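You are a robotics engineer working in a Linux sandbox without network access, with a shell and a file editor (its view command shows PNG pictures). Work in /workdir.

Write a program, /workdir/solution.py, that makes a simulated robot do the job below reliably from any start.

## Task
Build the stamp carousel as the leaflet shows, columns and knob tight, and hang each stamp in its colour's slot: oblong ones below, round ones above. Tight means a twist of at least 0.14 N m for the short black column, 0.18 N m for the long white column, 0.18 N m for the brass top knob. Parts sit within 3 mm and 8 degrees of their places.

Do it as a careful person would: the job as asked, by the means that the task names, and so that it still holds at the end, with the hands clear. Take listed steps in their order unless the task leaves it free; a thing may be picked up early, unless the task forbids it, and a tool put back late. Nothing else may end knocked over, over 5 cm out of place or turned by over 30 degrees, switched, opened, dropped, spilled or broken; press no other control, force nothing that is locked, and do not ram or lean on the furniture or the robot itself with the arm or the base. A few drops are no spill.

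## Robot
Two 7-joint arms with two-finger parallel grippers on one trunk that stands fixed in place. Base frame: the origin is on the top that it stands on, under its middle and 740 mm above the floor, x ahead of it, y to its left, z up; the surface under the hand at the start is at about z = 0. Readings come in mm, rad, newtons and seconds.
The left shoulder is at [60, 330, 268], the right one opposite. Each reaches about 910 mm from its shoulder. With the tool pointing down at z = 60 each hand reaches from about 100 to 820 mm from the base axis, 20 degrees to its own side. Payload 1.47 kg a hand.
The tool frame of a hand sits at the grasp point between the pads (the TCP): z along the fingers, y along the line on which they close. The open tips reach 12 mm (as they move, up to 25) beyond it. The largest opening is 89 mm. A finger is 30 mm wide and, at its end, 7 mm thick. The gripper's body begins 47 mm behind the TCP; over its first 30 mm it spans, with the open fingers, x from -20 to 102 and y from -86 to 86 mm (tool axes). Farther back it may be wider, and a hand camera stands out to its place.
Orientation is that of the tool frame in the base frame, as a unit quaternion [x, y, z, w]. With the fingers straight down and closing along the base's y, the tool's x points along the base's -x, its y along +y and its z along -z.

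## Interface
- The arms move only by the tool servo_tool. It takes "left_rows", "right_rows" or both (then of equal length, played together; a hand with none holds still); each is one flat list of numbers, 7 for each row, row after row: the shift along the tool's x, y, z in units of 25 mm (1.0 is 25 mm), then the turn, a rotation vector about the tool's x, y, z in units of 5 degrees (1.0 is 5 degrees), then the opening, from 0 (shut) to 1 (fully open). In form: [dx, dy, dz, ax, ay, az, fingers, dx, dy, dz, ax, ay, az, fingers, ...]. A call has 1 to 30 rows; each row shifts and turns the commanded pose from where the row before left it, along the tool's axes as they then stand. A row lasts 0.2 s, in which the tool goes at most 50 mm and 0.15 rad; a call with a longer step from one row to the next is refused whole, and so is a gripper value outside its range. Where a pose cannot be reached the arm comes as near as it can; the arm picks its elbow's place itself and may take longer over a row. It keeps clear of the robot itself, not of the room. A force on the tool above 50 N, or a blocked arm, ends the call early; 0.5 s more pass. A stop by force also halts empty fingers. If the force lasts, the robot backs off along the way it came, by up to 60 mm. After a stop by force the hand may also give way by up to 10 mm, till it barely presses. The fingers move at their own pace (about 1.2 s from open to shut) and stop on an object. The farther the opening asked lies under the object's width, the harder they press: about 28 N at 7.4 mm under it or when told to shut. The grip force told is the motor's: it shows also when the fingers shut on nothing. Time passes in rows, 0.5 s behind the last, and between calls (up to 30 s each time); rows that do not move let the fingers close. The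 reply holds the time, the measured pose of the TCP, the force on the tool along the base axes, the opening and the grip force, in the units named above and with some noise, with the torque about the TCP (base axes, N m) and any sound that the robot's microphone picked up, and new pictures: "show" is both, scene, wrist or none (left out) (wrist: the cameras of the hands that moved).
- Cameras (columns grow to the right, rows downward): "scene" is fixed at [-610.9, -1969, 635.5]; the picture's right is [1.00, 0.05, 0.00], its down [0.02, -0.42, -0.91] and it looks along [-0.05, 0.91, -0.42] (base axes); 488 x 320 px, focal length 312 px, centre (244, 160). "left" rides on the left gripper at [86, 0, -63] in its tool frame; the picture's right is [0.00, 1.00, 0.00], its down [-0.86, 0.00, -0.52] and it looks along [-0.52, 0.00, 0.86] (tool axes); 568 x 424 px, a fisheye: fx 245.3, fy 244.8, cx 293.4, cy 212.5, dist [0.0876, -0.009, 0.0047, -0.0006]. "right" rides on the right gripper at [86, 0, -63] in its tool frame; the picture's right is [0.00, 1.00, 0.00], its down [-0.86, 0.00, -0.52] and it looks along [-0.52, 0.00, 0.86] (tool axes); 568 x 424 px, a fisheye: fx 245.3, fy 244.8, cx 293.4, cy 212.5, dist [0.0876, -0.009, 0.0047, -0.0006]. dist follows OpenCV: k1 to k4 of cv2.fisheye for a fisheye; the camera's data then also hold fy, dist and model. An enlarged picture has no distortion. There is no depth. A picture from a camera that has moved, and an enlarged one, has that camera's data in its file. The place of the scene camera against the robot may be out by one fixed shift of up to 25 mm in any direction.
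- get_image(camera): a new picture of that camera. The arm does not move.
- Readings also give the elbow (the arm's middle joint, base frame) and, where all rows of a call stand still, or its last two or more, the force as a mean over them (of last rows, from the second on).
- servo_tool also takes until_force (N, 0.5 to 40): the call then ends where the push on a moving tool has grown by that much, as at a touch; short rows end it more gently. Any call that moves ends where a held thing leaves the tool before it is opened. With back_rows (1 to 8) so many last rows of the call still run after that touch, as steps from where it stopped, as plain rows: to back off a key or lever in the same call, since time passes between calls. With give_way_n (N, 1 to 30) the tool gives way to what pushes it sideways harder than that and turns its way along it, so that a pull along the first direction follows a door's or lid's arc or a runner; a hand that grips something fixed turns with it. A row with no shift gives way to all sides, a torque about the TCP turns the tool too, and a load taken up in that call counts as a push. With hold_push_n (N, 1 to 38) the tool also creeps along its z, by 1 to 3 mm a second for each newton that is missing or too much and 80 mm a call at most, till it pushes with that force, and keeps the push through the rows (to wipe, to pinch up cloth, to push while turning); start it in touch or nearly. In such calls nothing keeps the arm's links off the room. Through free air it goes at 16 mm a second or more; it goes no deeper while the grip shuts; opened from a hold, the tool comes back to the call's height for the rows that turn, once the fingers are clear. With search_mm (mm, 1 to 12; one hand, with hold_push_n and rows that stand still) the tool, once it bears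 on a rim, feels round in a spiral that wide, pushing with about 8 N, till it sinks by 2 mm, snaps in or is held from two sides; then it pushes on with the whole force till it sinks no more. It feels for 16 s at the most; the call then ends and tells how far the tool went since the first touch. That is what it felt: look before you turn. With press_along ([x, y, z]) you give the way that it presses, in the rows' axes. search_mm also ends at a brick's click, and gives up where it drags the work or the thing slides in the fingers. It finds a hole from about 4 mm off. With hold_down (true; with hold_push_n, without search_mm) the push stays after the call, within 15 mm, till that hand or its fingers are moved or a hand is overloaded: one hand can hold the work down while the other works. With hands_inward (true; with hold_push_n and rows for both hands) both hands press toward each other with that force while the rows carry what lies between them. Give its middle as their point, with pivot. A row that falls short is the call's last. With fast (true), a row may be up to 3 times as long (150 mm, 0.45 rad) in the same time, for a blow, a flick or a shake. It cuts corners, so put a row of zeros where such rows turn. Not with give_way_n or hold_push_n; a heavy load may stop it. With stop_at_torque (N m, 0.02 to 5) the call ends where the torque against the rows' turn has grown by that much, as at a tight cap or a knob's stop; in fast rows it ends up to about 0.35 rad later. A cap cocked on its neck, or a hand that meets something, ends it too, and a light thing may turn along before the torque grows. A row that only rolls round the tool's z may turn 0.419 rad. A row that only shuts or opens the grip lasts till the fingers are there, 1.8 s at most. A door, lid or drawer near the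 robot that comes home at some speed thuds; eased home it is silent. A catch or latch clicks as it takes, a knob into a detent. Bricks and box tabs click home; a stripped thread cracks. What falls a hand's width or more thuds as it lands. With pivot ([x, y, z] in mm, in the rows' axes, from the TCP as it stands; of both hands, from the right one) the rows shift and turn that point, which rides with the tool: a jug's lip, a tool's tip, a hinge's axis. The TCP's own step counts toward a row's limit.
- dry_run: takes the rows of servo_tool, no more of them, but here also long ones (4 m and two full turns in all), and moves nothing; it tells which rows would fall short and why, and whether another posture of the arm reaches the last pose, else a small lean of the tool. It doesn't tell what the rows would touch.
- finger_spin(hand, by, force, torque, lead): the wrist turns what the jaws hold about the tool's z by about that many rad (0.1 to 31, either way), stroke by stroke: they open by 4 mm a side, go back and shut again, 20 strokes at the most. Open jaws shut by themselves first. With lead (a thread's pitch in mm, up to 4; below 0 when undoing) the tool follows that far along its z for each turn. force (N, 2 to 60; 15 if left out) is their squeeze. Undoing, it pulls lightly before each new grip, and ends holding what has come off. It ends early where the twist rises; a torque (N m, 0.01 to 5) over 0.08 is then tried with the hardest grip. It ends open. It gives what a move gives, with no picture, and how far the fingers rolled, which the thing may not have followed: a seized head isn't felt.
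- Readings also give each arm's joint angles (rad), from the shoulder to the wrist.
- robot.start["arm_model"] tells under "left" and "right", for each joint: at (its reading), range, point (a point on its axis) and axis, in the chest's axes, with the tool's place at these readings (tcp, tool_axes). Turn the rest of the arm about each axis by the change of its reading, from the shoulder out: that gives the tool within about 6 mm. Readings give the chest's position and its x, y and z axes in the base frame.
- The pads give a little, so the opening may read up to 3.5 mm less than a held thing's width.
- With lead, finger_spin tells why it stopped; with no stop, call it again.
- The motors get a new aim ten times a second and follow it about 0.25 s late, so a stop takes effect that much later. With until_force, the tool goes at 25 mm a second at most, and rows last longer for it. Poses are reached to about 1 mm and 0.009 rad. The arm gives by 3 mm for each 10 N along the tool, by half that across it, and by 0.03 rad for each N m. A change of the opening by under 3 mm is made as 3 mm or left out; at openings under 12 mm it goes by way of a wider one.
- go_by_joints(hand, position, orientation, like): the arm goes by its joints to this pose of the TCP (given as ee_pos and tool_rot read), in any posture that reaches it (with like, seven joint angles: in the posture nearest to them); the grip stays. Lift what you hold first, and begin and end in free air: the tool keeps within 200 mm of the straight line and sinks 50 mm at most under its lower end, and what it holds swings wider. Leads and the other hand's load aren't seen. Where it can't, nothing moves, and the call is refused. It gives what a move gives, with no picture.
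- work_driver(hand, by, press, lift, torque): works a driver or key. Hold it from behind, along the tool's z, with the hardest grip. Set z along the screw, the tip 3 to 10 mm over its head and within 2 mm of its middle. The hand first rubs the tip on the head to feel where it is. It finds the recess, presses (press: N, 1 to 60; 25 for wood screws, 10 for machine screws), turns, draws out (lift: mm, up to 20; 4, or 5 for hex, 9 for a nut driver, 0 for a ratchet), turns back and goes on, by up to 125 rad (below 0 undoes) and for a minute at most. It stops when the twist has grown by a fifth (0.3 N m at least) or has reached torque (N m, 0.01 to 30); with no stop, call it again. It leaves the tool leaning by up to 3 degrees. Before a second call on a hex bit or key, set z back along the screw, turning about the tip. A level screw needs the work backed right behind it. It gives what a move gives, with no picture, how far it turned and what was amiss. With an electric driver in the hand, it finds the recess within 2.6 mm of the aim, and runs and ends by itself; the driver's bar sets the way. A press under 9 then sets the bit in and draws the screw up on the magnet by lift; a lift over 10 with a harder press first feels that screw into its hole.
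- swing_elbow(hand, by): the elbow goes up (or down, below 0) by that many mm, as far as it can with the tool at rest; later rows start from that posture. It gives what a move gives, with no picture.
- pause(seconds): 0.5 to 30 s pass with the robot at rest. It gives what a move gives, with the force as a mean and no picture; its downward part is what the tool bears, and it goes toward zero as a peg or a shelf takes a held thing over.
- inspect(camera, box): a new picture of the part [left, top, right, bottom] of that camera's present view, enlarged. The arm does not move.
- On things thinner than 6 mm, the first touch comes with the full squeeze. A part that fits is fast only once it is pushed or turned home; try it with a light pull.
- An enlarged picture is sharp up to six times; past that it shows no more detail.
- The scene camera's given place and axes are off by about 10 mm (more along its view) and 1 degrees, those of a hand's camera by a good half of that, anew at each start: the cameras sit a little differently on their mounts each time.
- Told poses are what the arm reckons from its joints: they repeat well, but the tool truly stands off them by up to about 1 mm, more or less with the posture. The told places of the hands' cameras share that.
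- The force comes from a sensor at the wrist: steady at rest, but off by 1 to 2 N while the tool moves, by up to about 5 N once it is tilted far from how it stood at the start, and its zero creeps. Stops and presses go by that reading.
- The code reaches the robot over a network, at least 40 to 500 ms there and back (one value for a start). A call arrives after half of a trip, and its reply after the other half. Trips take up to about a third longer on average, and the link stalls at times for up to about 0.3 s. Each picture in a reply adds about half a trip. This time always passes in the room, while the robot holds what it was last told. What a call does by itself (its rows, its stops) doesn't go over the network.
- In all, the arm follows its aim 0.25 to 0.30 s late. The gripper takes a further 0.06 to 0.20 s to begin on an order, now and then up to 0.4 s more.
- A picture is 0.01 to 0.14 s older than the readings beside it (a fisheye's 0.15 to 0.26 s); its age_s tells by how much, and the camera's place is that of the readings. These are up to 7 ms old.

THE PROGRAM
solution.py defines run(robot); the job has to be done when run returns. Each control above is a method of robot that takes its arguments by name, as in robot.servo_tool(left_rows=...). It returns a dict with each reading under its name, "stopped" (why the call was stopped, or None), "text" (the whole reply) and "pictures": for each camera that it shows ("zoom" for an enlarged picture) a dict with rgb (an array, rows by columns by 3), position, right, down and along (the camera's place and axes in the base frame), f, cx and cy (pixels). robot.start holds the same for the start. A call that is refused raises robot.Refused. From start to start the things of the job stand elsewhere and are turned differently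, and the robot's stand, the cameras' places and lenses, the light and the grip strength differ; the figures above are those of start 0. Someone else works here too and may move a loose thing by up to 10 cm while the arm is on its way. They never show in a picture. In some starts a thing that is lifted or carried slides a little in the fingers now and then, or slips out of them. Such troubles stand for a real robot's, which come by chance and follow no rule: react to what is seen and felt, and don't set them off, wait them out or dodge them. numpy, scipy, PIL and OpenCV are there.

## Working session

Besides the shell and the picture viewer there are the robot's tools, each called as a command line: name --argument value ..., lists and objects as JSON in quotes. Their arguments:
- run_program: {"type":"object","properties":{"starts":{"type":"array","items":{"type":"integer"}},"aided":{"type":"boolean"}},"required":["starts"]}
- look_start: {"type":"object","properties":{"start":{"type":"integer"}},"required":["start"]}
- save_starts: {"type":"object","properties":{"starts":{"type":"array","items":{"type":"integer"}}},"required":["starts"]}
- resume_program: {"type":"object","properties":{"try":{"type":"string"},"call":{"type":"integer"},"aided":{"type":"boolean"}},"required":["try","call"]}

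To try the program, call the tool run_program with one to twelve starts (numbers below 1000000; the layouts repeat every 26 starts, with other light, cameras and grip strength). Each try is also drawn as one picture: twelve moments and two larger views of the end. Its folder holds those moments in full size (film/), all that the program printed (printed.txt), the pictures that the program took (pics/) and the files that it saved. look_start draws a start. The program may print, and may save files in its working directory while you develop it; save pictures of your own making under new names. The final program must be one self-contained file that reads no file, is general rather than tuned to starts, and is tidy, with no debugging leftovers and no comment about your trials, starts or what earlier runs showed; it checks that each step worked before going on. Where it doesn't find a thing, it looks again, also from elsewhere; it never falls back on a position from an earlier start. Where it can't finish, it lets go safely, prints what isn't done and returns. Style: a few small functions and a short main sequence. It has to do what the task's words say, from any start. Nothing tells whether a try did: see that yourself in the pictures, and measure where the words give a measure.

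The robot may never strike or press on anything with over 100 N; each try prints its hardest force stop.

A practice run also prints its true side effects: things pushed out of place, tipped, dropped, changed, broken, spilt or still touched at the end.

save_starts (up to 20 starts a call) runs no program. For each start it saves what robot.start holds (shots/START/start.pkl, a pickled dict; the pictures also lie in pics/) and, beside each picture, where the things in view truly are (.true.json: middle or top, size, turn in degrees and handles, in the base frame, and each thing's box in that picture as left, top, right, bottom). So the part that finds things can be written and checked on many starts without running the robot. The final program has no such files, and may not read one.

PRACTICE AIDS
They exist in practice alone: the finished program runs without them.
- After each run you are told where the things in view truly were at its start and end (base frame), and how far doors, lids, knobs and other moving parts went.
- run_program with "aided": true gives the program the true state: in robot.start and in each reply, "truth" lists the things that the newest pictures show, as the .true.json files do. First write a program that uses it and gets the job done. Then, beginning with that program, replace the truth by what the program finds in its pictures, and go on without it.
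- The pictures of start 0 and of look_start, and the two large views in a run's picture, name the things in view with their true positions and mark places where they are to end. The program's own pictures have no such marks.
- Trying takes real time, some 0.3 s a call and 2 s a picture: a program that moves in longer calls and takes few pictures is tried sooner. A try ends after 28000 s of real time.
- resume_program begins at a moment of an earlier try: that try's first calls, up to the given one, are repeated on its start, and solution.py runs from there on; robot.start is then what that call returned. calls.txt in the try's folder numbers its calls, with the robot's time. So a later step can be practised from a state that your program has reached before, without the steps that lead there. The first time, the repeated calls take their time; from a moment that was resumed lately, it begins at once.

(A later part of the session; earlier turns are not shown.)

```bash
cd /workdir && cat src/20_arm.py src/25_vision.py
```

```text
# ---------------------------------------------------------------- the arms

FULL_OPENING = 88.8
JOINT_MARGIN = 0.04


def fingertip(opening):
    """How far the fingertips reach beyond the TCP."""
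    return np.sqrt(55 ** 2 - (opening / 2 - 9.5) ** 2) - 30


@lru_cache(None)
def hand_balls(opening):
    """Balls that cover the gripper and its camera, in the tool frame."""
    tip, half, balls = fingertip(opening), opening / 2, []
    for side in (1, -1):
        balls += [(x, side * (half + 3.5), tip - 4, 4) for x in (-11, -4, 4, 11)]
        balls += [(x, side * (half + 6.5), tip - z, 7) for x in (-8, 0, 8) for z in (15, 26, 37)]
        balls += [(0, side * (half + 7), tip - 48, 14), (0, side * (half + 25), tip - 60, 13),
                  (0, side * (41 + 0.38 * opening), -40 - 0.26 * opening, 13),
                  (0, side * 32, -69, 23), (0, side * 17, -102, 38), (82, side * 9, -68, 22)]
    return np.array(balls + [(0, 0, -69, 23), (0, 0, -135, 42), (55, 0, -105, 28), (84, 0, -92, 26)], float)


class Kinematics:
    def __init__(self, model, chest):
        self.at, self.limits = np.array(model['at']), np.array(model['range'])
        self.points, self.axes = np.array(model['point']) + chest, unit(np.array(model['axis']))
        self.tool = Pose(np.array(model['tcp']) + chest, np.array(model['tool_axes']).T)
        self.shoulder = self.points[0]

    def chain(self, q):
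        """The tool's pose, and a point on and the direction of each joint's axis."""
        R, shift, points, axes = np.eye(3), np.zeros(3), [], []
        for point, axis, angle in zip(self.points, self.axes, q - self.at):
            points.append(R @ point + shift)
            axes.append(R @ axis)
            R = R @ turn(axis, angle)
            shift = points[-1] - R @ point
        return Pose(shift, R) @ self.tool, np.array(points), np.array(axes)

    def allows(self, q):
        return (q > self.limits[:, 0] + JOINT_MARGIN).all() and (q < self.limits[:, 1] - JOINT_MARGIN).all()

    def solve(self, pose, seed):
        """Joint angles near the seed, with its third joint kept, that reach the pose; None if there are none."""
        q, free = np.array(seed, float), [0, 1, 3, 4, 5, 6]
        for _ in range(25):
            tool, points, axes = self.chain(q)
            error = np.r_[(pose.p - tool.p) / 300, rotvec(pose.R @ tool.R.T)]
            if np.abs(error).max() < 1e-3:
                q = wrap(q - self.limits.mean(1)) + self.limits.mean(1)
                return q if self.allows(q) else None
            jacobian = np.c_[np.cross(axes, tool.p - points) / 300, axes].T[:, free]
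            step = np.linalg.solve(jacobian.T @ jacobian + 1e-4 * np.eye(6), jacobian.T @ error)
            q[free] += step * min(1, 0.7 / np.abs(step).max())
        return None

    def postures(self, pose):
        """Postures that reach the pose, plainest first; near the arm's foot the wrist has to be turned over."""
        wrist = pose @ [0, 0, -240] - self.shoulder
        reach, sense = np.hypot(*wrist[:2]), self.axes[0, 2]
        if np.linalg.norm(wrist) > 740:
            return
        styles = [(0, 0), (0.5, 0), (-0.5, 0), (1.0, 0), (-1.0, 0)]
        if reach < 280:
            styles = styles[:3] + [(swivel, np.pi) for swivel in (0.6, -0.6, 1.1, -1.1)]
        for swivel, over in styles:
            q = np.array([sense * bearing(wrist) - swivel, (reach - 480) / 380, swivel, 2.2, over, 0.9, 0])
            if over:
                q[[1, 3, 5]] = -0.3, 2.7, -0.7
            tool = self.chain(q)[0]
            q[6] = -sense * bearing(tool.R.T @ pose.R[:, 0])
            q = self.solve(pose, q)
            if q is not None:
                yield q

    def body(self, q):
        """The tool's pose, balls round the arm's near part and balls round its far part."""
        tool, points, axes = self.chain(q)
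        shoulder, elbow, wrist = points[1], points[3], points[4]
        along = axes[4] * np.sign(axes[4] @ (wrist - elbow))
        near = [ball_row(shoulder * [1, 1, 0] + 30 * Z, shoulder, 55, 6),
                ball_row(shoulder - 45 * axes[1], shoulder + 45 * axes[1], 56, 2),
                ball_row(0.7 * shoulder + 0.3 * points[2], points[2], 58, 4)]
        far = [ball_row(elbow - 45 * axes[3], elbow + 45 * axes[3], 56, 2),
               ball_row(wrist - 300 * along, wrist - 60 * along, 52, 5),
               ball_row(wrist - 40 * axes[5], wrist + 40 * axes[5], 48, 2),
               ball_row(tool @ [0, 0, -250], tool @ [0, 0, -175], 46, 3)]
        return tool, np.vstack(near), np.vstack(far)


# ---------------------------------------------------------------- seeing

HUES = {  # logs of red over green and of blue over both, against the table's colour; pale and full shades
    'table': [(0, 0), (-0.04, 0.15), (0.02, -0.1)], 'wood': [(0.13, -0.22), (0.22, -0.42)],
    'red': [(0.5, -0.25), (0.95, -0.55)], 'orange': [(0.46, -0.72), (0.58, -1.2)],
    'yellow': [(0.12, -0.75), (0.18, -1.25)], 'green': [(-0.4, -0.06), (-0.75, -0.15)],
    'teal': [(-0.5, 0.35), (-1.05, 0.67)], 'blue': [(-0.17, 0.6), (-0.42, 1.0)],
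    'purple': [(0.22, 0.35), (0.43, 0.62)]}
BITS = {name: 1 << k for k, name in enumerate([*HUES, 'black', 'grey', 'white', 'steel'])}


def hues(rgb):
    red, green, blue = np.moveaxis(np.log(rgb + 0.06), -1, 0)
    return red - green, blue - (red + green) / 2, np.maximum(np.maximum(red, green), blue) - 0.06


def name_colours(rgb):
    """For each pixel, the bits of the colours that it may have; the picture is given in units of the table's colour."""
    warm, cool, light = hues(cv2.GaussianBlur(rgb, (0, 0), 0.7))
    codes = np.array([BITS[name] for name, shades in HUES.items() for _ in shades], np.uint16)
    bits = codes[np.argmin([(warm - a) ** 2 + (cool - b) ** 2 for shades in HUES.values() for a, b in shades], 0)]
    cool = cool - 0.08 * light
    bare = ((np.abs(warm) < 0.05) & (np.abs(cool) < 0.035) & (light > -0.8)).astype(np.float32)
    light = light - cv2.blur(light * bare, (91, 91)) / (cv2.blur(bare, (91, 91)) + 0.05)
    plain = bits == BITS['table']
    bits[plain] = 0
    for name, rule in dict(table=(cool < 0.05) & (light > -0.9), black=(light - 1.5 * cool < -0.66) & (light < -0.35),
                           grey=(cool > 0.075) & (light > -0.7), steel=light > -1,
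                           white=(light + 7 * cool > 0.36) & (light > -0.35)).items():
        bits[plain & rule] |= BITS[name]
    return bits


class View:
    """A picture of a hand's camera."""

    def __init__(self, hand, picture):
        self.hand, self.picture, self.tool = hand, picture, hand.pose
        self.rgb, self.robot = picture['rgb'], hand.screens()
        pixels = np.mgrid[4:self.rgb.shape[1]:8, 4:self.rgb.shape[0]:8].reshape(2, -1).T
        pixels = pixels[self.shows_table(pixels, hand.cell.items())]
        if len(pixels) > 60:
            samples = self.rgb[pixels[:, 1], pixels[:, 0]].astype(float)
            samples = samples[samples.max(1) > 0.6 * np.percentile(samples.max(1), 80)]
            warm, cool, _ = hues(samples / 120)
            typical = np.argsort(cool)[len(cool) // 6:len(cool) // 3]
            alike = np.hypot(warm - np.median(warm[typical]), cool - np.median(cool[typical]))
            hand.table_colour = np.median(samples[alike <= max(0.05, alike.min())], 0).astype(np.float32)
        self.table_colour = hand.table_colour
        self.bits = name_colours(self.rgb / self.table_colour)

    def camera(self):
        """The camera's place, axes and focal lengths, with the corrections found for its mount and lens."""
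        picture, lens = self.picture, self.hand.lens
        axes = np.array([picture['right'], picture['down'], picture['along']], float)
        return (picture['position'] + lens[:3] @ axes, cv2.Rodrigues(lens[3:6])[0] @ axes,
                np.array([picture['f'], picture['fy']]) * (1 + lens[6]))

    @property
    def eye(self):
        return self.camera()[0]

    def bend(self, angle):
        return 1 + sum(k * angle ** (2 * n + 2) for n, k in enumerate(self.picture['dist']))

    def project(self, points):
        eye, axes, focal = self.camera()
        local = (points - eye) @ axes.T
        off = np.hypot(local[..., :1], local[..., 1:2]) + 1e-9
        angle = np.minimum(np.arctan2(off, local[..., 2:]), 1.7)
        return local[..., :2] * (angle * self.bend(angle) / off) * focal + [self.picture['cx'], self.picture['cy']]

    def on_plane(self, pixels, height):
        eye, axes, focal = self.camera()
        flat = (pixels - [self.picture['cx'], self.picture['cy']]) / focal
        angle = off = np.hypot(flat[:, :1], flat[:, 1:]) + 1e-9
        for _ in range(8):
            angle = off / self.bend(angle)
        rays = np.c_[flat / off * np.sin(angle), np.cos(angle)] @ axes
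        return eye + rays * (height - eye[2]) / np.minimum(rays[:, 2:], -1e-3)

    def framed(self, pixels):
        """Whether pixels lie within the lens's circle and above the gripper's body."""
        height, width = self.bits.shape if hasattr(self, 'bits') else self.rgb.shape[:2]
        u, v = pixels[..., 0], pixels[..., 1]
        return ((u > 3) & (u < width - 4) & (v > 3) & (v < 0.87 * height)
                & (np.hypot(u - self.picture['cx'], v - self.picture['cy']) < 0.48 * width))

    def shows(self, points, items):
        return self.framed(self.project(points)) & ~Solids(self.robot + items).hide(points, self.eye).any(0)

    def shows_table(self, pixels, items):
        points = self.on_plane(pixels, 0.5)
        clear = self.hand.cell.on_table(points)
        clear[clear] = self.shows(points[clear], items)
        return clear

    def has(self, pixels, colour):
        u, v = np.moveaxis(np.rint(pixels).astype(int), -1, 0)
        return self.bits[v.clip(0, self.bits.shape[0] - 1), u.clip(0, self.bits.shape[1] - 1)] & BITS[colour] > 0

    def outline(self, corners):
        """Points on the outline of a convex body, their pixels and the outward normals there."""
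        middle, eye = corners.mean(0), self.eye
        local = (corners - eye) @ frame(middle - eye, self.camera()[1][1] + 0.01)
        flat = local[:, :2] / np.maximum(local[:, 2:], 1)
        hull = cv2.convexHull(np.float32(1000 * flat), returnPoints=False)[:, 0]
        hull = np.r_[hull, hull[0]]
        run = np.r_[0, np.cumsum(np.linalg.norm(np.diff(self.project(corners[hull]), axis=0), axis=1))]
        count = int(np.clip(run[-1] / 4, 12, 90))
        at = (np.arange(count) + np.array([[0.5], [0.4], [0.6]])) / count * run[-1]
        points = np.stack([np.interp(at, run, corners[hull, k]) for k in range(3)], 2)
        pixels, before, after = self.project(points)
        normals = unit((after - before)[:, ::-1] * [1, -1])
        normals *= np.sign(((pixels - self.project(middle)) * normals).sum(1, keepdims=True))
        return points[0], pixels, normals

    def edges(self, pixels, normals, colour, reach):
        """How far along each normal the edge of that colour lies, and how well it looks the part."""
        steps = np.arange(-2 * reach - 4, 2 * reach + 5) / 2
        lines = np.float32(pixels[:, None] + steps[:, None] * normals[:, None])
        shades = cv2.remap(self.rgb, lines[..., 0], lines[..., 1], cv2.INTER_CUBIC).astype(float)
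        slope = np.linalg.norm(shades[:, 4:] - shades[:, :-4], axis=2)
        match = self.has(lines, colour)
        inside, outside = match[:, :-8] | match[:, 1:-7], ~match[:, 8:]
        before, here, after = slope[:, 1:-3], slope[:, 2:-2], slope[:, 3:-1]
        contrast = here / (shades[:, 4:-4].sum(2) / 3 + 25) * (here >= before) * (here >= after)
        merit = np.sqrt(contrast) * (0.35 + inside) * (0.7 + outside) * np.exp(-0.7 * (steps[4:-4] / reach) ** 2)
        best = np.arange(len(pixels)), merit.argmax(1)
        shift = (before - after)[best] / ((before - 2 * here + after)[best] - 1e-6)
        return (steps[4:-4][best[1]] + shift.clip(-2, 2) / 4,
                (contrast[best] > 0.06) * (0.4 + 0.6 * inside[best]) * (0.6 + 0.4 * outside[best]))


class Trace:
    """The edges that a view shows near the outline of a thing in a supposed pose."""

    def __init__(self, view, thing, pose, items, reach):
        kind, own, found = thing.kind, thing.solids(pose), []
        solids = Solids(own + view.robot + items)
        self.view, self.scale = view, view.picture['f'] / np.linalg.norm(pose @ kind.main.middle - view.eye)
        for index, part in enumerate(kind.parts + kind.marks):
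            points, pixels, normals = view.outline(pose @ part.corners)
            hidden = solids.hide(points + (0.5 * pose.axis if part in kind.marks else 0), view.eye)
            hidden[index] &= part in kind.marks
            seen = view.framed(pixels) & ~hidden.any(0)
            off, merit = view.edges(pixels, normals, part.colour, int(np.clip(reach * self.scale, 2, 14)))
            found.append(np.c_[pose.inverse() @ points, normals, pixels + off[:, None] * normals, merit,
                               np.full(len(off), index)][seen])
        found = np.vstack(found)
        self.points, self.normals, self.pixels = found[:, :3], found[:, 3:5], found[:, 5:7]
        self.merit, self.part = found[:, 7], found[:, 8]

    def misses(self, pose):
        return ((self.view.project(pose @ self.points) - self.pixels) * self.normals).sum(1)

    def agreement(self, pose):
        return self.merit * np.exp(-(self.misses(pose) / (1.1 + 0.7 * self.scale)) ** 2)


def fit(views, thing, pose, items, freedom, axes=np.eye(3), reaches=(5, 3, 1.5)):
    """Moves a thing's pose, by about the given freedom along and round the axes, till its outline meets the edges.
    Returns the pose and the share of the outline that is borne out."""
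    pivot, state = Pose(pose @ thing.kind.main.middle, axes), np.zeros(6)
    local = pivot.inverse() @ pose

    def moved(x):
        return pivot.nudged((x * freedom)[:3], (x * freedom)[3:]) @ local

    for reach in reaches:
        traces = [Trace(view, thing, moved(state), items, reach) for view in views]
        weight = np.concatenate([trace.merit for trace in traces])
        if weight.sum() < 6:
            return pose, 0.0
        for _ in range(4):
            trials = [np.concatenate([trace.misses(trial) for trace in traces])
                      for trial in map(moved, state + 1e-3 * np.eye(7, 6, -1))]
            slopes = (np.array(trials[1:]) - trials[0]) / 1e-3
            pull = slopes * weight / (1 + (trials[0] / (0.3 * reach + 0.3)) ** 2)
            state = state - np.linalg.solve(pull @ slopes.T + np.eye(6), pull @ trials[0] + state)
    pose = moved(state)
    agreement = np.concatenate([trace.agreement(pose) for trace in traces])
    part = np.concatenate([trace.part for trace in traces]).clip(0, len(thing.kind.parts))
    shares = [agreement[part == k].mean() for k in {0, thing.kind.parts.index(thing.kind.main), len(thing.kind.parts)}
              if (part == k).sum() > 4]
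    return pose, (agreement.mean() + min(shares, default=0)) / 2 * min(1, len(part) / 25)


def likeness(view, kind, origins, axes):
    """For many poses at once, how much of a thing's inside has the right colour."""
    score, weight = 0, 0
    for part in kind.parts + kind.marks:
        probes = part.probes[::1 if part in kind.parts else 8]
        pixels = view.project(origins[..., None, :] + probes @ np.swapaxes(axes, -1, -2))
        match = np.maximum(view.has(pixels, part.colour), 0.4 * view.has(pixels, kind.main.colour))
        share = 0.3 if min(part.half) < 4.5 and part is not kind.main else 1
        score, weight = score + share * np.where(view.framed(pixels), match, 0.5).mean(-1), weight + share
    return score / weight


def guesses(view, thing, rest, items):
    """The likeliest poses for a thing resting that way on the table, each with its score."""
    kind, middle = thing.kind, rest @ thing.kind.main.middle
    pixels = np.argwhere(view.bits[::2, ::2] & BITS[kind.main.colour])[:, ::-1] * 2
    step = np.clip(kind.main.half[0] / 8, 3.5, 7)
    spots, first = np.unique(np.rint(view.on_plane(pixels, middle[2])[:, :2] / step) @ [1, 1j], return_index=True)
    spots = np.c_[spots.real * step, spots.imag * step, np.full(len(spots), middle[2])]
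    spots = spots[view.shows_table(pixels[first], items) & (np.linalg.norm(spots - view.eye, axis=1) < 750)]
    if len(spots) == 0:
        return []
    ring = np.array([heading(a) for a in np.arange(8) * np.pi / 4]) * 0.65 * kind.main.half[0]
    pixels = view.project(spots[:, None] + ring)
    fill = np.where(view.framed(pixels), view.has(pixels, kind.main.colour), 0.6).mean(1)
    spots = spots[np.argsort(-fill)[:min(250, (fill > 0.55).sum())]]
    count = kind.turns if rest.axis[2] > 0.9 else 24
    axes = np.array([turn(Z, 2 * np.pi * k / count) @ rest.R for k in range(count)])
    origins = spots[:, None] - axes @ kind.main.middle
    scores, best = likeness(view, kind, origins, axes), []
    while len(best) < 3 and scores.max(initial=0) > 0.55:
        spot, way = np.unravel_index(scores.argmax(), scores.shape)
        best.append((scores[spot, way], Pose(origins[spot, way], axes[way])))
        scores[np.linalg.norm(spots - spots[spot], axis=1) < 1.5 * kind.main.half[0] + 8] = 0
    return best
```

```bash
cd /workdir && cat src/30_hand.py devlog.py exp_base.py bx.sh show.py cam.py
```

```text
SWEEP = np.array([600, 600, 350, 450, 250, 300, 110])  # mm that a hand may travel for a radian of each joint


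class Hand:
    """One arm with its gripper and camera."""

    def __init__(self, cell, name):
        self.cell, self.name = cell, name
        self.arm = Kinematics(cell.reply['arm_model'][name], np.array(cell.reply['chest position']))
        self.aim, self.opening = self.pose, FULL_OPENING
        self.load, self.hold = None, None  # the thing held, and its pose in the tool frame
        self.lens = np.zeros(9)

    def read(self, what):
        return np.array(self.cell.reply[f'{self.name}_{what}'], float)

    @property
    def pose(self):
        return Pose(self.read('ee_pos'), Rotation.from_quat(self.read('tool_rot')).as_matrix())

    @property
    def q(self):
        return self.read('joint angles')

    @property
    def width(self):
        return float(self.read('grip_width'))

    @property
    def other(self):
        return next(hand for hand in self.cell.hands if hand is not self)

    def balls(self):
        tool, near, far = self.arm.body(self.q)
        return np.vstack([near, far, placed(tool, self.end_balls())])

    def end_balls(self):
        balls = hand_balls(round(self.width))
        return np.vstack([balls, placed(self.hold, self.load.kind.balls)]) if self.load else balls

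    def gap(self, q, solids, end, rival=None):
        """The room that a posture leaves to the solids, the arm itself and the other arm."""
        tool, near, far = self.arm.body(q)
        end = placed(tool, end)
        every = np.vstack([near[6:], far, end])
        gap = min(solids.gap(every).min(), ball_gap(end, near), ball_gap(far[-5:], near) + 30)
        return gap if rival is None else min(gap, ball_gap(every, rival))

    def reach(self, poses, solids, end, margin=3, rival=None):
        """A posture at the first pose from which the others can be gone through with that margin, or None."""
        if min(solids.gap(placed(pose, end)).min() for pose in poses) < margin:
            return None
        for first in self.arm.postures(poses[0]):
            q = first
            for pose in poses:
                before, q = q, self.arm.solve(pose, q)
                if q is None or np.abs(q - before).max() > 2 or self.gap(q, solids, end, rival) < margin:
                    break
            else:
                return first
        return None

    def route(self, goal, rival):
        """Postures that lead to the goal by straight moves of the joints, or None."""
        solids, end, start = self.cell.solids(), self.end_balls(), self.q
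        slack = [min(18, self.gap(q, solids, end, rival) - 1) for q in (start, goal)]
        nodes = [start, goal]
        for share in (0, 0.5, 1):
            q = start + share * (goal - start)
            for lift in (0.2, 0.45):
                nodes.append(q + lift * np.array([0, -1, 0, 0, 0, np.cos(q[4]), 0]))
            facing = self.arm.axes[0, 2] * bearing(self.arm.chain(q)[0].p - self.arm.shoulder)
            for roll in {start[6], goal[6], q[6]}:
                nodes.append(np.array([facing, -0.75, 0, 2.3, 0, 1.59, roll]))
        nodes = nodes[:2] + [q for q in nodes[2:] if self.arm.allows(q) and self.gap(q, solids, end, rival) > 18]

        @lru_cache(None)
        def free(i, j):
            a, b = nodes[i], nodes[j]
            count = int(np.abs(b - a) @ SWEEP / 25) + 3
            way = np.linspace(a, b, count)
            tips = np.array([self.arm.chain(q)[0].p for q in way])
            stray = np.linalg.norm(tips - np.linspace(tips[0], tips[-1], count), axis=1).max()
            if stray > 170 or tips[:, 2].min() < min(tips[0, 2], tips[-1, 2]) - 35:
                return False
            need = np.minimum(18, np.minimum(slack[0] + np.arange(count) * 2 if i == 0 else 18,
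                                             slack[1] + np.arange(count)[::-1] * 2 if j == 1 else 18))
            need = np.broadcast_to(need, count)
            return all(self.gap(way[k], solids, end, rival) >= need[k]
                       for k in sorted(range(1, count - 1), key=lambda k: k % 5))

        def cost(path):
            return sum(np.abs(nodes[j] - nodes[i]).max() + 0.8 for i, j in zip(path, path[1:]))

        between = range(2, len(nodes))
        paths = [(0, *via, 1) for count in range(4) for via in permutations(between, count)]
        for path in sorted(paths, key=cost):
            if all(free(i, j) for i, j in zip(path, path[1:])):
                return [nodes[k] for k in path[1:]]
        return None

    def travel(self, goal, pose=None):
        """Goes to a posture, and to the pose meant by it, round everything that is known."""
        way = self.route(goal, self.other.balls())
        if way is None:
            raise Trouble(f'no free way for the {self.name} arm')
        for q in way:
            target = pose if pose and q is way[-1] else self.arm.chain(q)[0]
            reply = self.cell.call('go_by_joints', hand=self.name, position=target.p.tolist(), like=q.tolist(),
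                                   orientation=Rotation.from_matrix(target.R).as_quat().tolist())
            self.aim = self.pose if reply['stopped'] else target
            if reply['stopped']:
                raise Trouble(reply['stopped'])

    def rows(self, rows, **options):
        """Plays rows of (shift in mm, turn in rad) along the tool's axes; tells whether they were cut short."""
        flat = [float(v) for shift, spin in rows
                for v in (*np.divide(shift, 25), *np.degrees(spin) / 5, min(1, self.opening / FULL_OPENING))]
        reply = self.cell.call('servo_tool', **{self.name + '_rows': flat}, **options)
        for shift, spin in rows:
            self.aim = self.aim.nudged(shift, spin)
        short = bool(reply['stopped']) or 'out of reach' in reply['text']
        if short or options.keys() - {'until_force'}:
            self.aim = self.pose
        return short

    def slide(self, target, speed=150, **options):
        """Moves the tool on a straight line; tells whether it was stopped on the way."""
        start = self.aim
        shift, spin = target.p - start.p, rotvec(start.R.T @ target.R)
        count = int(max(np.linalg.norm(shift) / (0.2 * speed), np.linalg.norm(spin) / 0.14)) + 1
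        rows = [((start.R @ from_rotvec(spin * k / count)).T @ shift / count, spin / count) for k in range(count)]
        return any(self.rows(rows[k:k + 30], **options) for k in range(0, count, 30))

    def grip(self, opening):
        self.opening = opening
        self.rows([(np.zeros(3), np.zeros(3))])




# ======== development only
import time as _time, pickle as _pickle, sys as _sys, json as _json
np.set_printoptions(precision=1, suppress=True, linewidth=200)
class Logged:
    def __init__(s, robot, n0=0):
        s.r=robot; s.start=robot.start; s.Refused=robot.Refused; s.n=n0; s.f=open('log.txt','w'); s.t0=_time.time(); s.npic=0; s.rec=[]
    def note(s,*a):
        print('#',*a,file=s.f,flush=True)
    def __getattr__(s,name):
        def f(**k):
            hands=[h for h in('left','right') if h+'_rows' in k or k.get('hand')==h or k.get('camera')==h]
            arg={a:b for a,b in k.items() if a not in('left_rows','right_rows','hand','orientation','camera','like')}
            if 'position' in arg: arg['position']=[round(v,1) for v in arg['position']]
            for h in hands:
                if h+'_rows' in k:
                    r=np.array(k[h+'_rows']).reshape(-1,7); arg['n']=len(r); arg['d']=(r[:,:3].sum(0)*25).round(1).tolist(); arg['o']=round(float(r[-1,6])*88.8)
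                    if np.abs(r[:,3:6].sum(0)).max()>.1: arg['w']=(r[:,3:6].sum(0)*5).round(0).tolist()
            try: r=getattr(s.r,name)(**k)
            except s.Refused as e:
                print('REFUSED',name,hands,arg,np.round(k.get('like',[]),2).tolist(),e,file=s.f,flush=True); s.rec.append(('refused',str(e))); raise
            s.n+=1
            s.rec.append({a:b for a,b in r.items() if a!='pictures'}|{'npics':list(r.get('pictures') or [])})
            extra=[l for l in r['text'].split('\n') if not l.startswith(('left_','right_','t:','chest','head','taken')) and 'joints allow' not in l]
            line=f"{s.n} {r.get('t','')} {name} {''.join(h[0].upper() for h in hands)} {arg if arg else ''}"
            if r.get('pictures'): s.npic+=1; line+=f' pic{s.npic}'
            elif 'left_ee_pos' in r:
                for h in hands or ('left','right'):
                    line+=f" p{r[h+'_ee_pos']} F{r[h+'_contact_force']} T{r[h+'_ft_torque']} w{r[h+'_grip_width']} g{r[h+'_gripper_force']}"
                    if name=='go_by_joints': line+=' dq%.2f'%np.abs(np.array(k['like'])-r[h+'_joint angles']).max()
                    if name in('go_by_joints','finger_spin'): line+=f" j{np.round(r[h+'_joint angles'],2).tolist()}"
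            print(line.replace("'",'').replace(', ',','),*extra,file=s.f,flush=True)
            return r
        return f
    def close(s):
        _pickle.dump(s.rec,open('rec.pkl','wb')); s.note('real time %.0f'%(_time.time()-s.t0))
class Kind: pass
class Thing: pass
COL=Thing(); COL.kind=Kind(); COL.kind.balls=ball_row([0,0,8],[0,0,75],14,5)
class Cell:
    def __init__(s,robot):
        s.robot=robot; s.reply=dict(robot.start)
        st=_pickle.load(open('/workdir/shots/1/start.pkl','rb')); s.reply['arm_model']=st['arm_model']
        s.hands=[Hand(s,'left'),Hand(s,'right')]; s.top=35
        for h in s.hands:
            h.opening=0 if h.read('gripper_force')>10 else h.width
    def call(s,name,**k):
        r=getattr(s.robot,name)(**k)
        if 'left_ee_pos' in r: s.reply=r
        return r
    def solids(s):
        B=np.array([318,111,0.])
        it=[(Pose([0,0,-500]),(2000,2000,500)),(Pose(B+[928,0,0]),(500,2000,2000)),(Pose(B+[0,1092,0]),(2000,500,2000)),(Pose(B+[450,-1092,0]),(500,500,2000)),
            (Pose(B+[214,-18,0],turn(Y,.35)).nudged([0,0,150]),(4,215,152)),(Pose([-20,0,400]),(65,400)),(Pose(B),(92,s.top)),(Pose([300,-200,0]),(220,310,66))]
        return Solids(it)
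def go(h,pose,margin=3):
    q=h.reach([pose],h.cell.solids(),h.end_balls(),margin); assert q is not None
    h.travel(q,pose)
def pic(h): h.cell.call('get_image',camera=h.name)
def zoom(h,box=(170,100,410,340)): h.cell.call('inspect',camera=h.name,box=list(box))
def run(robot):
    robot=Logged(robot)
    try:
        c=Cell(robot); body(c,*c.hands)
    finally: robot.close()
cat src/00_head.py src/10_geometry.py src/20_arm.py src/30_hand.py devlog.py exp_base.py body.py > solution.py
import cv2,sys,glob,os
from montage import mont
run=sys.argv[1]
d=sorted(glob.glob(f'runs/{run}*'))[0]
fs=sorted(glob.glob(d+'/pics/*.png'),key=lambda f:int(os.path.basename(f).split('_')[0]))
a=int(sys.argv[2]) if len(sys.argv)>2 else 1; b=int(sys.argv[3]) if len(sys.argv)>3 else 10**6
kind=sys.argv[4] if len(sys.argv)>4 else ''
fs=[f for f in fs if a<=int(os.path.basename(f).split('_')[0])<=b and kind in os.path.basename(f)]
ims=[cv2.imread(f) for f in fs]
for i,f in zip(ims,fs): cv2.putText(i,f.split('/')[-1],(5,18),0,0.6,(0,255,255),2)
m=mont(ims,min(len(ims),4 if len(ims)>9 else 3))
s=min(1,1700/m.shape[1],1500/m.shape[0])
cv2.imwrite('v/a.png',cv2.resize(m,None,fx=s,fy=s,interpolation=cv2.INTER_AREA)); print(len(ims))
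import numpy as np, json, cv2
def load(path):
    d=json.load(open(path.replace('.png','.json'))); d={k:(np.array(v) if isinstance(v,list) else v) for k,v in d.items()}
    d['rgb']=cv2.imread(path)[:,:,::-1].copy(); return d
def axes(p): return np.array([p['right'],p['down'],p['along']],float)
def project(p,P):
    v=(np.atleast_2d(P)-p['position'])@axes(p).T
    if 'dist' in p:
        r=np.hypot(v[:,0],v[:,1])+1e-9; th=np.arctan2(r,v[:,2]); k=p['dist']
        d=th*(1+k[0]*th**2+k[1]*th**4+k[2]*th**6+k[3]*th**8)/r
    else: d=1/v[:,2]
    return np.stack([p['cx']+p['f']*d*v[:,0],p['cy']+p.get('fy',p['f'])*d*v[:,1]],1)
def ray(p,uv):
    uv=np.atleast_2d(uv).astype(float)
    x=(uv[:,0]-p['cx'])/p['f']; y=(uv[:,1]-p['cy'])/p.get('fy',p['f'])
    if 'dist' in p:
        rd=np.hypot(x,y)+1e-9; th=rd.copy(); k=p['dist']
        for _ in range(20): th=rd/(1+k[0]*th**2+k[1]*th**4+k[2]*th**6+k[3]*th**8)
        v=np.stack([x/rd*np.sin(th),y/rd*np.sin(th),np.cos(th)],1)
    else:
        v=np.stack([x,y,np.ones_like(x)],1); v/=np.linalg.norm(v,axis=1)[:,None]
    return v@axes(p)
def onplane(p,uv,z):
    d=ray(p,uv); return p['position']+d*((z-p['position'][2])/d[:,2])[:,None]
```

```bash
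cd /workdir && ls runs runs/006_start1 runs/016*/ runs/016*/pics | head -80; cat shots/1/pics/000_right.true.json | head -c 2500; cat room0.py t2.py montage.py ba.py
```

```text
runs:
003_start1
004_start1
005_start1
006_start1
006_start27
006_start53
007_start1
008_start1
009_start1
010_start1
011_start1
012_start1
013_start1
014_start1
015_start1
016_start1

runs/006_start1:
calls.txt
film
film.png
log.pkl
pics
printed.txt
solution.py

runs/016_start1/:
calls.txt
film
film.png
log.txt
pics
printed.txt
rec.pkl
solution.py

runs/016_start1/pics:
189_zoom.json
189_zoom.png
193_right.json
193_right.png
194_zoom.json
194_zoom.png
196_right.json
196_right.png
198_right.json
198_right.png
199_zoom.json
199_zoom.png
204_left.json
204_left.png
205_zoom.json
205_zoom.png
208_left.json
208_left.png
209_zoom.json
209_zoom.png
211_left.json
211_left.png
212_zoom.json
212_zoom.png
215_left.json
215_left.png
216_zoom.json
216_zoom.png
227_left.json
227_left.png
228_zoom.json
228_zoom.png
{"time_s": 0.0, "things": [{"name": "large slotted disc", "centre": [295.0, 473.0, 8.0], "size": [183.0, 183.0, 16.0], "yaw": -118.0, "tilt": 0, "foot_top_z": [0.0, 16.0], "box": [569, 58, 592, 117]}, {"name": "red oblong stamp", "centre": [123.0, -36.0, 33.0], "size": [42.0, 22.0, 65.0], "yaw": -24.0, "tilt": 0, "foot_top_z": [0.0, 65.0]}, {"name": "orange oblong stamp", "centre": [442.0, 75.0, 33.0], "size": [42.0, 22.0, 65.0], "yaw": 100.0, "tilt": 0, "foot_top_z": [0.0, 65.0], "box": [421, 102, 467, 131]}, {"name": "yellow oblong stamp", "centre": [260.0, -85.0, 33.0], "size": [42.0, 22.0, 65.0], "yaw": -120.0, "tilt": 0, "foot_top_z": [0.0, 65.0], "box": [309, -69, 355, -21]}, {"name": "green oblong stamp", "centre": [491.0, -315.0, 33.0], "size": [42.0, 22.0, 65.0], "yaw": 133.0, "tilt": 0, "foot_top_z":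 [0.0, 65.0], "box": [140, 131, 180, 166]}, {"name": "teal oblong stamp", "centre": [370.0, -65.0, 33.0], "size": [42.0, 22.0, 65.0], "yaw": -118.0, "tilt": 0, "foot_top_z": [0.0, 65.0], "box": [326, 33, 367, 66]}, {"name": "blue oblong stamp", "centre": [447.0, -44.0, 33.0], "size": [42.0, 22.0, 65.0], "yaw": 38.0, "tilt": 0, "foot_top_z": [0.0, 65.0], "box": [342, 93, 378, 129]}, {"name": "purple oblong stamp", "centre": [143.0, -253.0, 33.0], "size": [42.0, 22.0, 65.0], "yaw": -85.0, "tilt": 0, "foot_top_z": [0.0, 65.0]}, {"name": "black oblong stamp", "centre": [280.0, -206.0, 33.0], "size": [42.0, 22.0, 65.0], "yaw": 23.0, "tilt": 0, "foot_top_z": [0.0, 65.0], "box": [197, -49, 248, 3]}, {"name": "small slotted disc", "centre": [613.0, 575.0, 8.0], "size": [133.0, 134.0, 16.0], "yaw": -93.0, "tilt": 0, "foot_top_z": [0.0, 16.0], "box": [558, 185, 594, 235]}, {"name": "red round stamp", "centre": [310.0, -11.0, 33.0], "size": [27.0, 27.0, 65.0], "yaw": 13.0, "tilt": 0, "foot_top_z": [0.0, 65.0], "box": [373, -19, 423, 24]}, {"name": "white round stamp", "centre": [464.0, 11.0, 33.0], "size": [27.0, 27.0, 65.0], "yaw": 73.0, "tilt": 0, "foot_top_z": [0.0, 65.0], "box": [383, 114, 419, 142]}, {"name": "green round stamp", "centre": [149.0, -193.0, 33.0], "size": [27.0, 27.0, 65.0], "yaw": -128.0, "tilt": 0, "foot_top_z": [0.0, 65.0]}, {"name": "yellow round stamp", "centre": [341.0, -339.0, 33.0], "size": [27.0, 27.0, 65.0], "yaw": 155.0, "tilt": 0, "foot_top_z": [0.0, 65.0], "box": [96, 21, 151, 63]}, {"name": "blue round stamp", "centre": [208.0, 232.0, 33.0], "size": [27.0, 27.0, 65.0], "yaw": -107.0, "tilt": 0, "foot_top_z": [0.0, 65.0], "box": from vis0 import *
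from scipy.ndimage import gaussian_filter1d, uniform_filter1d
from montage import mont
import warnings; warnings.simplefilter('ignore')
S=4.
xs=np.arange(-120,860,S); ys=np.arange(-800,860,S)
G=np.stack(np.meshgrid(xs,ys,indexing='ij'),-1)
def plan(v,z=0):
    P=np.dstack([G,np.full(G.shape[:2],z)]).reshape(-1,3); uv=v.project(P).reshape(*G.shape).astype(np.float32)
    im=cv2.remap(v.rgb,uv[...,0],uv[...,1],cv2.INTER_LINEAR)
    ok=(uv[...,0]>3)&(uv[...,0]<564)&(uv[...,1]>3)&(uv[...,1]<380)&(np.hypot(uv[...,0]-293,uv[...,1]-212)<275)
    ok&=~((uv[...,1]>255)&(im.max(2)<60))
    im[~ok]=np.nan; return im
ims=[]
for s in range(26):
    d=pickle.load(open(f'shots/{s}/start.pkl','rb'))
    vs=[View(d['pictures'][h]) for h in('left','right')]
    pl=np.array([plan(v) for v in vs]); L=np.log(pl.mean(3)+5)
    def crease(axis,sel,lo,hi):
        k=5; r=np.minimum(np.roll(L,k,axis),np.roll(L,-k,axis))-L
        r=r[:,sel] if axis==2 else r[:,:,sel].transpose(0,2,1)
        prof=np.nanmean(np.clip(r,-.05,.15),axis=(0,1))*np.minimum(1,np.isfinite(r).sum((0,1))/30); c=ys if axis==2 else xs
        prof=np.where((c>lo)&(c<hi),np.nan_to_num(prof),0); return int(c[prof.argmax()]),round(float(prof.max()),2)
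    back=crease(1,slice(None),500,860)
    sel=(xs>back[0]-300)&(xs<back[0]-20)
    left=crease(2,sel,420,860); right=crease(2,sel,-800,-350)
    # base
    dark=np.nanmax(np.array([np.where(np.isfinite(l),l<np.nanmedian(l)-.45,np.nan) for l in L]),0)
    k=np.hypot(*np.mgrid[-25:26,-25:26])*S; K=(k<70)/(k<70).sum()-((k>82)&(k<98))/((k>82)&(k<98)).sum()
    sc=cv2.filter2D(np.nan_to_num(dark-.5),-1,K); i=np.unravel_index(sc.argmax(),sc.shape); base=G[i]
    W=L+np.log(pl[...,2]/pl[...,0])*2
    e=np.nanmean(np.clip(np.roll(W,-2,1)-np.roll(W,2,1),-.1,.3),0); e=uniform_filter1d(np.nan_to_num(e),105,axis=1); e[(xs<300)|(xs>back[0]-60)]=0
    j=np.unravel_index(e.argmax(),e.shape); leaf=G[j]
    print(s,'base',base,round(sc.max(),2),'back',back,'left',left,'right',right,'leaf',leaf,round(e.max(),2),'| rel',back[0]-base[0],left[0]-base[1],right[0]-base[1],leaf-base,'w',left[0]-right[0],back[0]-leaf[0])
import numpy as np,cv2,sys
from cam import load
from montage import mont
HUES = {  # logs of red over green and of blue over both, against the table's colour; paler shades too
    'table': [(0, 0), (-0.04, 0.15), (0.02, -0.1)], 'wood': [(0.13, -0.22), (0.22, -0.42)],
    'red': [(0.5, -0.25), (0.95, -0.55)], 'orange': [(0.46, -0.72), (0.58, -1.2)],
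    'yellow': [(0.12, -0.75), (0.18, -1.25)], 'green': [(-0.4, -0.06), (-0.75, -0.15)],
    'teal': [(-0.5, 0.35), (-1.05, 0.67)], 'blue': [(-0.17, 0.6), (-0.42, 1.0)], 'purple': [(0.22, 0.35), (0.43, 0.62)]}
NAMES=[*HUES,'black','grey','white']
def tints(rgb,table):
    r,g,b=np.log(rgb/table+0.06).T
    return (r-g).T,(b-(r+g)/2).T,np.maximum(np.maximum(r,g),b).T-0.06
def table_colour(rgb):
    px=rgb[10:240:4,60:510:4].reshape(-1,3); px=px[px.min(1)>35]
    l=np.log(px); a=l[:,0]-l[:,1]; b=l[:,2]-(l[:,0]+l[:,1])/2
    h,xe,ye=np.histogram2d(a,b,bins=[30,40],range=[[-.2,.4],[-.8,-.0]]); h=cv2.GaussianBlur(h,(0,0),1); i=np.unravel_index(h.argmax(),h.shape)
    m=np.hypot(a-xe[i[0]]-.01,b-ye[i[1]]-.01)<.04
    return np.median(px[m],0)
def labels(rgb,table):
    rgb=cv2.GaussianBlur(rgb,(0,0),0.7)
    a,b,v=tints(rgb,table.astype(np.float32))
    codes=np.array([k for k,shades in enumerate(HUES.values()) for _ in shades])
    lab=codes[np.argmin([(a-p)**2+(b-q)**2 for shades in HUES.values() for p,q in shades],0)]
    cool=b-0.08*v
    bare=((np.abs(a)<.05)&(np.abs(cool)<.04)&(v>-.8)).astype(np.float32)
    v=v-cv2.blur(v*bare,(91,91))/(cv2.blur(bare,(91,91))+.05)
    cool=b-0.08*v
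    plain=lab==0
    lab[plain&(cool>.085)]=NAMES.index('grey')
    lab[plain&(v+2*b>.3)&(v>.1)&(cool<.11)|plain&(v>.33)]=NAMES.index('white')
    lab[plain&(v-1.5*cool<-.72)&(v<-.4)]=NAMES.index('black')
    return lab
PAL=np.array([(150,140,110),(140,80,30),(255,0,0),(255,140,0),(255,255,0),(0,170,0),(0,220,220),(0,0,255),(170,0,220),(0,0,0),(120,150,190),(255,255,255)],np.uint8)
fs=['runs/014_start1/pics/165_right.png','runs/014_start1/pics/127_left.png','runs/015_start1/pics/170_right.png','runs/015_start1/pics/183_right.png','runs/009_start1/pics/054_right.png','runs/016_start1/pics/198_right.png','shots/30/pics/000_left.png','shots/35/pics/000_right.png','shots/44/pics/000_right.png']
ims=[]
for f in fs:
    p=load(f); rgb=p['rgb'].astype(np.float32); t=table_colour(rgb); print(t)
    ims+=[p['rgb'][:330,:,::-1],PAL[labels(rgb,t)][:330,:,::-1]]
m=mont([i.copy() for i in ims],4); cv2.imwrite('v/a.png',cv2.resize(m,None,fx=.8,fy=.8,interpolation=cv2.INTER_AREA))
import pickle,sys,numpy as np,cv2
def mont(ims,cols):
    h=max(i.shape[0] for i in ims);w=max(i.shape[1] for i in ims)
    rows=(len(ims)+cols-1)//cols
    o=np.zeros((rows*h,cols*w,3),np.uint8)
    for k,i in enumerate(ims):
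        o[k//cols*h:k//cols*h+i.shape[0],k%cols*w:k%cols*w+i.shape[1]]=i
    return o
if __name__=='__main__':
    ims=[]
    for s in sys.argv[2:]:
        d=pickle.load(open(f'shots/{s}/start.pkl','rb'))
        for c in('right','left'):
            im=d['pictures'][c]['rgb'][:,:,::-1].copy()
            cv2.putText(im,f'{s} {c}',(5,15),0,0.5,(0,255,255),1)
            ims.append(im)
    cv2.imwrite(sys.argv[1],mont(ims,4 if len(ims)>4 else 2))
from vis0 import *
import sys
np.set_printoptions(precision=2,suppress=True,linewidth=170)
for s in (1,27,53):
  log=pickle.load(open(f'runs/006_start{s}/log.pkl','rb'))
  for hi,h in enumerate(('left','right')):
    fish=[View(l['pictures'][h]) for l in log if h in l['pictures']]
    zoom=[View(l['pictures']['zoom']) for l in log if 'zoom' in l['pictures']][hi*9:hi*9+9]
    for name,views,free in(('fish6',fish,6),('fish7',fish,7),('fish9',fish,9),('zoom6',zoom,6),('zoom7',zoom,7)):
        x=np.r_[317,122,75,6,np.zeros(10)]
        for reach in (14,6,3,3):
            obs=[]
            for v in views:
                v.set(x[4:]); Q,N=v.outline(rings([(x[2],0),(x[2],x[3])])+[x[0],x[1],0],100)
                e,g=v.edges(v.project(Q),N,reach*(2.5 if name[0]=='z' else 1)); obs.append(((Q-[x[0],x[1],0])/[x[2],x[2],x[3]],N,e))
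            def res(y):
                z=np.r_[y,np.zeros(10-free)]
                return np.concatenate([((v.set(z[4:]).project(U*[z[2],z[2],z[3]]+[z[0],z[1],0])-e)*N).sum(1)*245/v.p['f'] for v,(U,N,e) in zip(views,obs)])
            r=least_squares(res,x[:4+free],loss='soft_l1',f_scale=.3); x[:4+free]=r.x
        print(s,h,name,x,'rms %.3f'%np.sqrt(np.mean(r.fun**2)))
```

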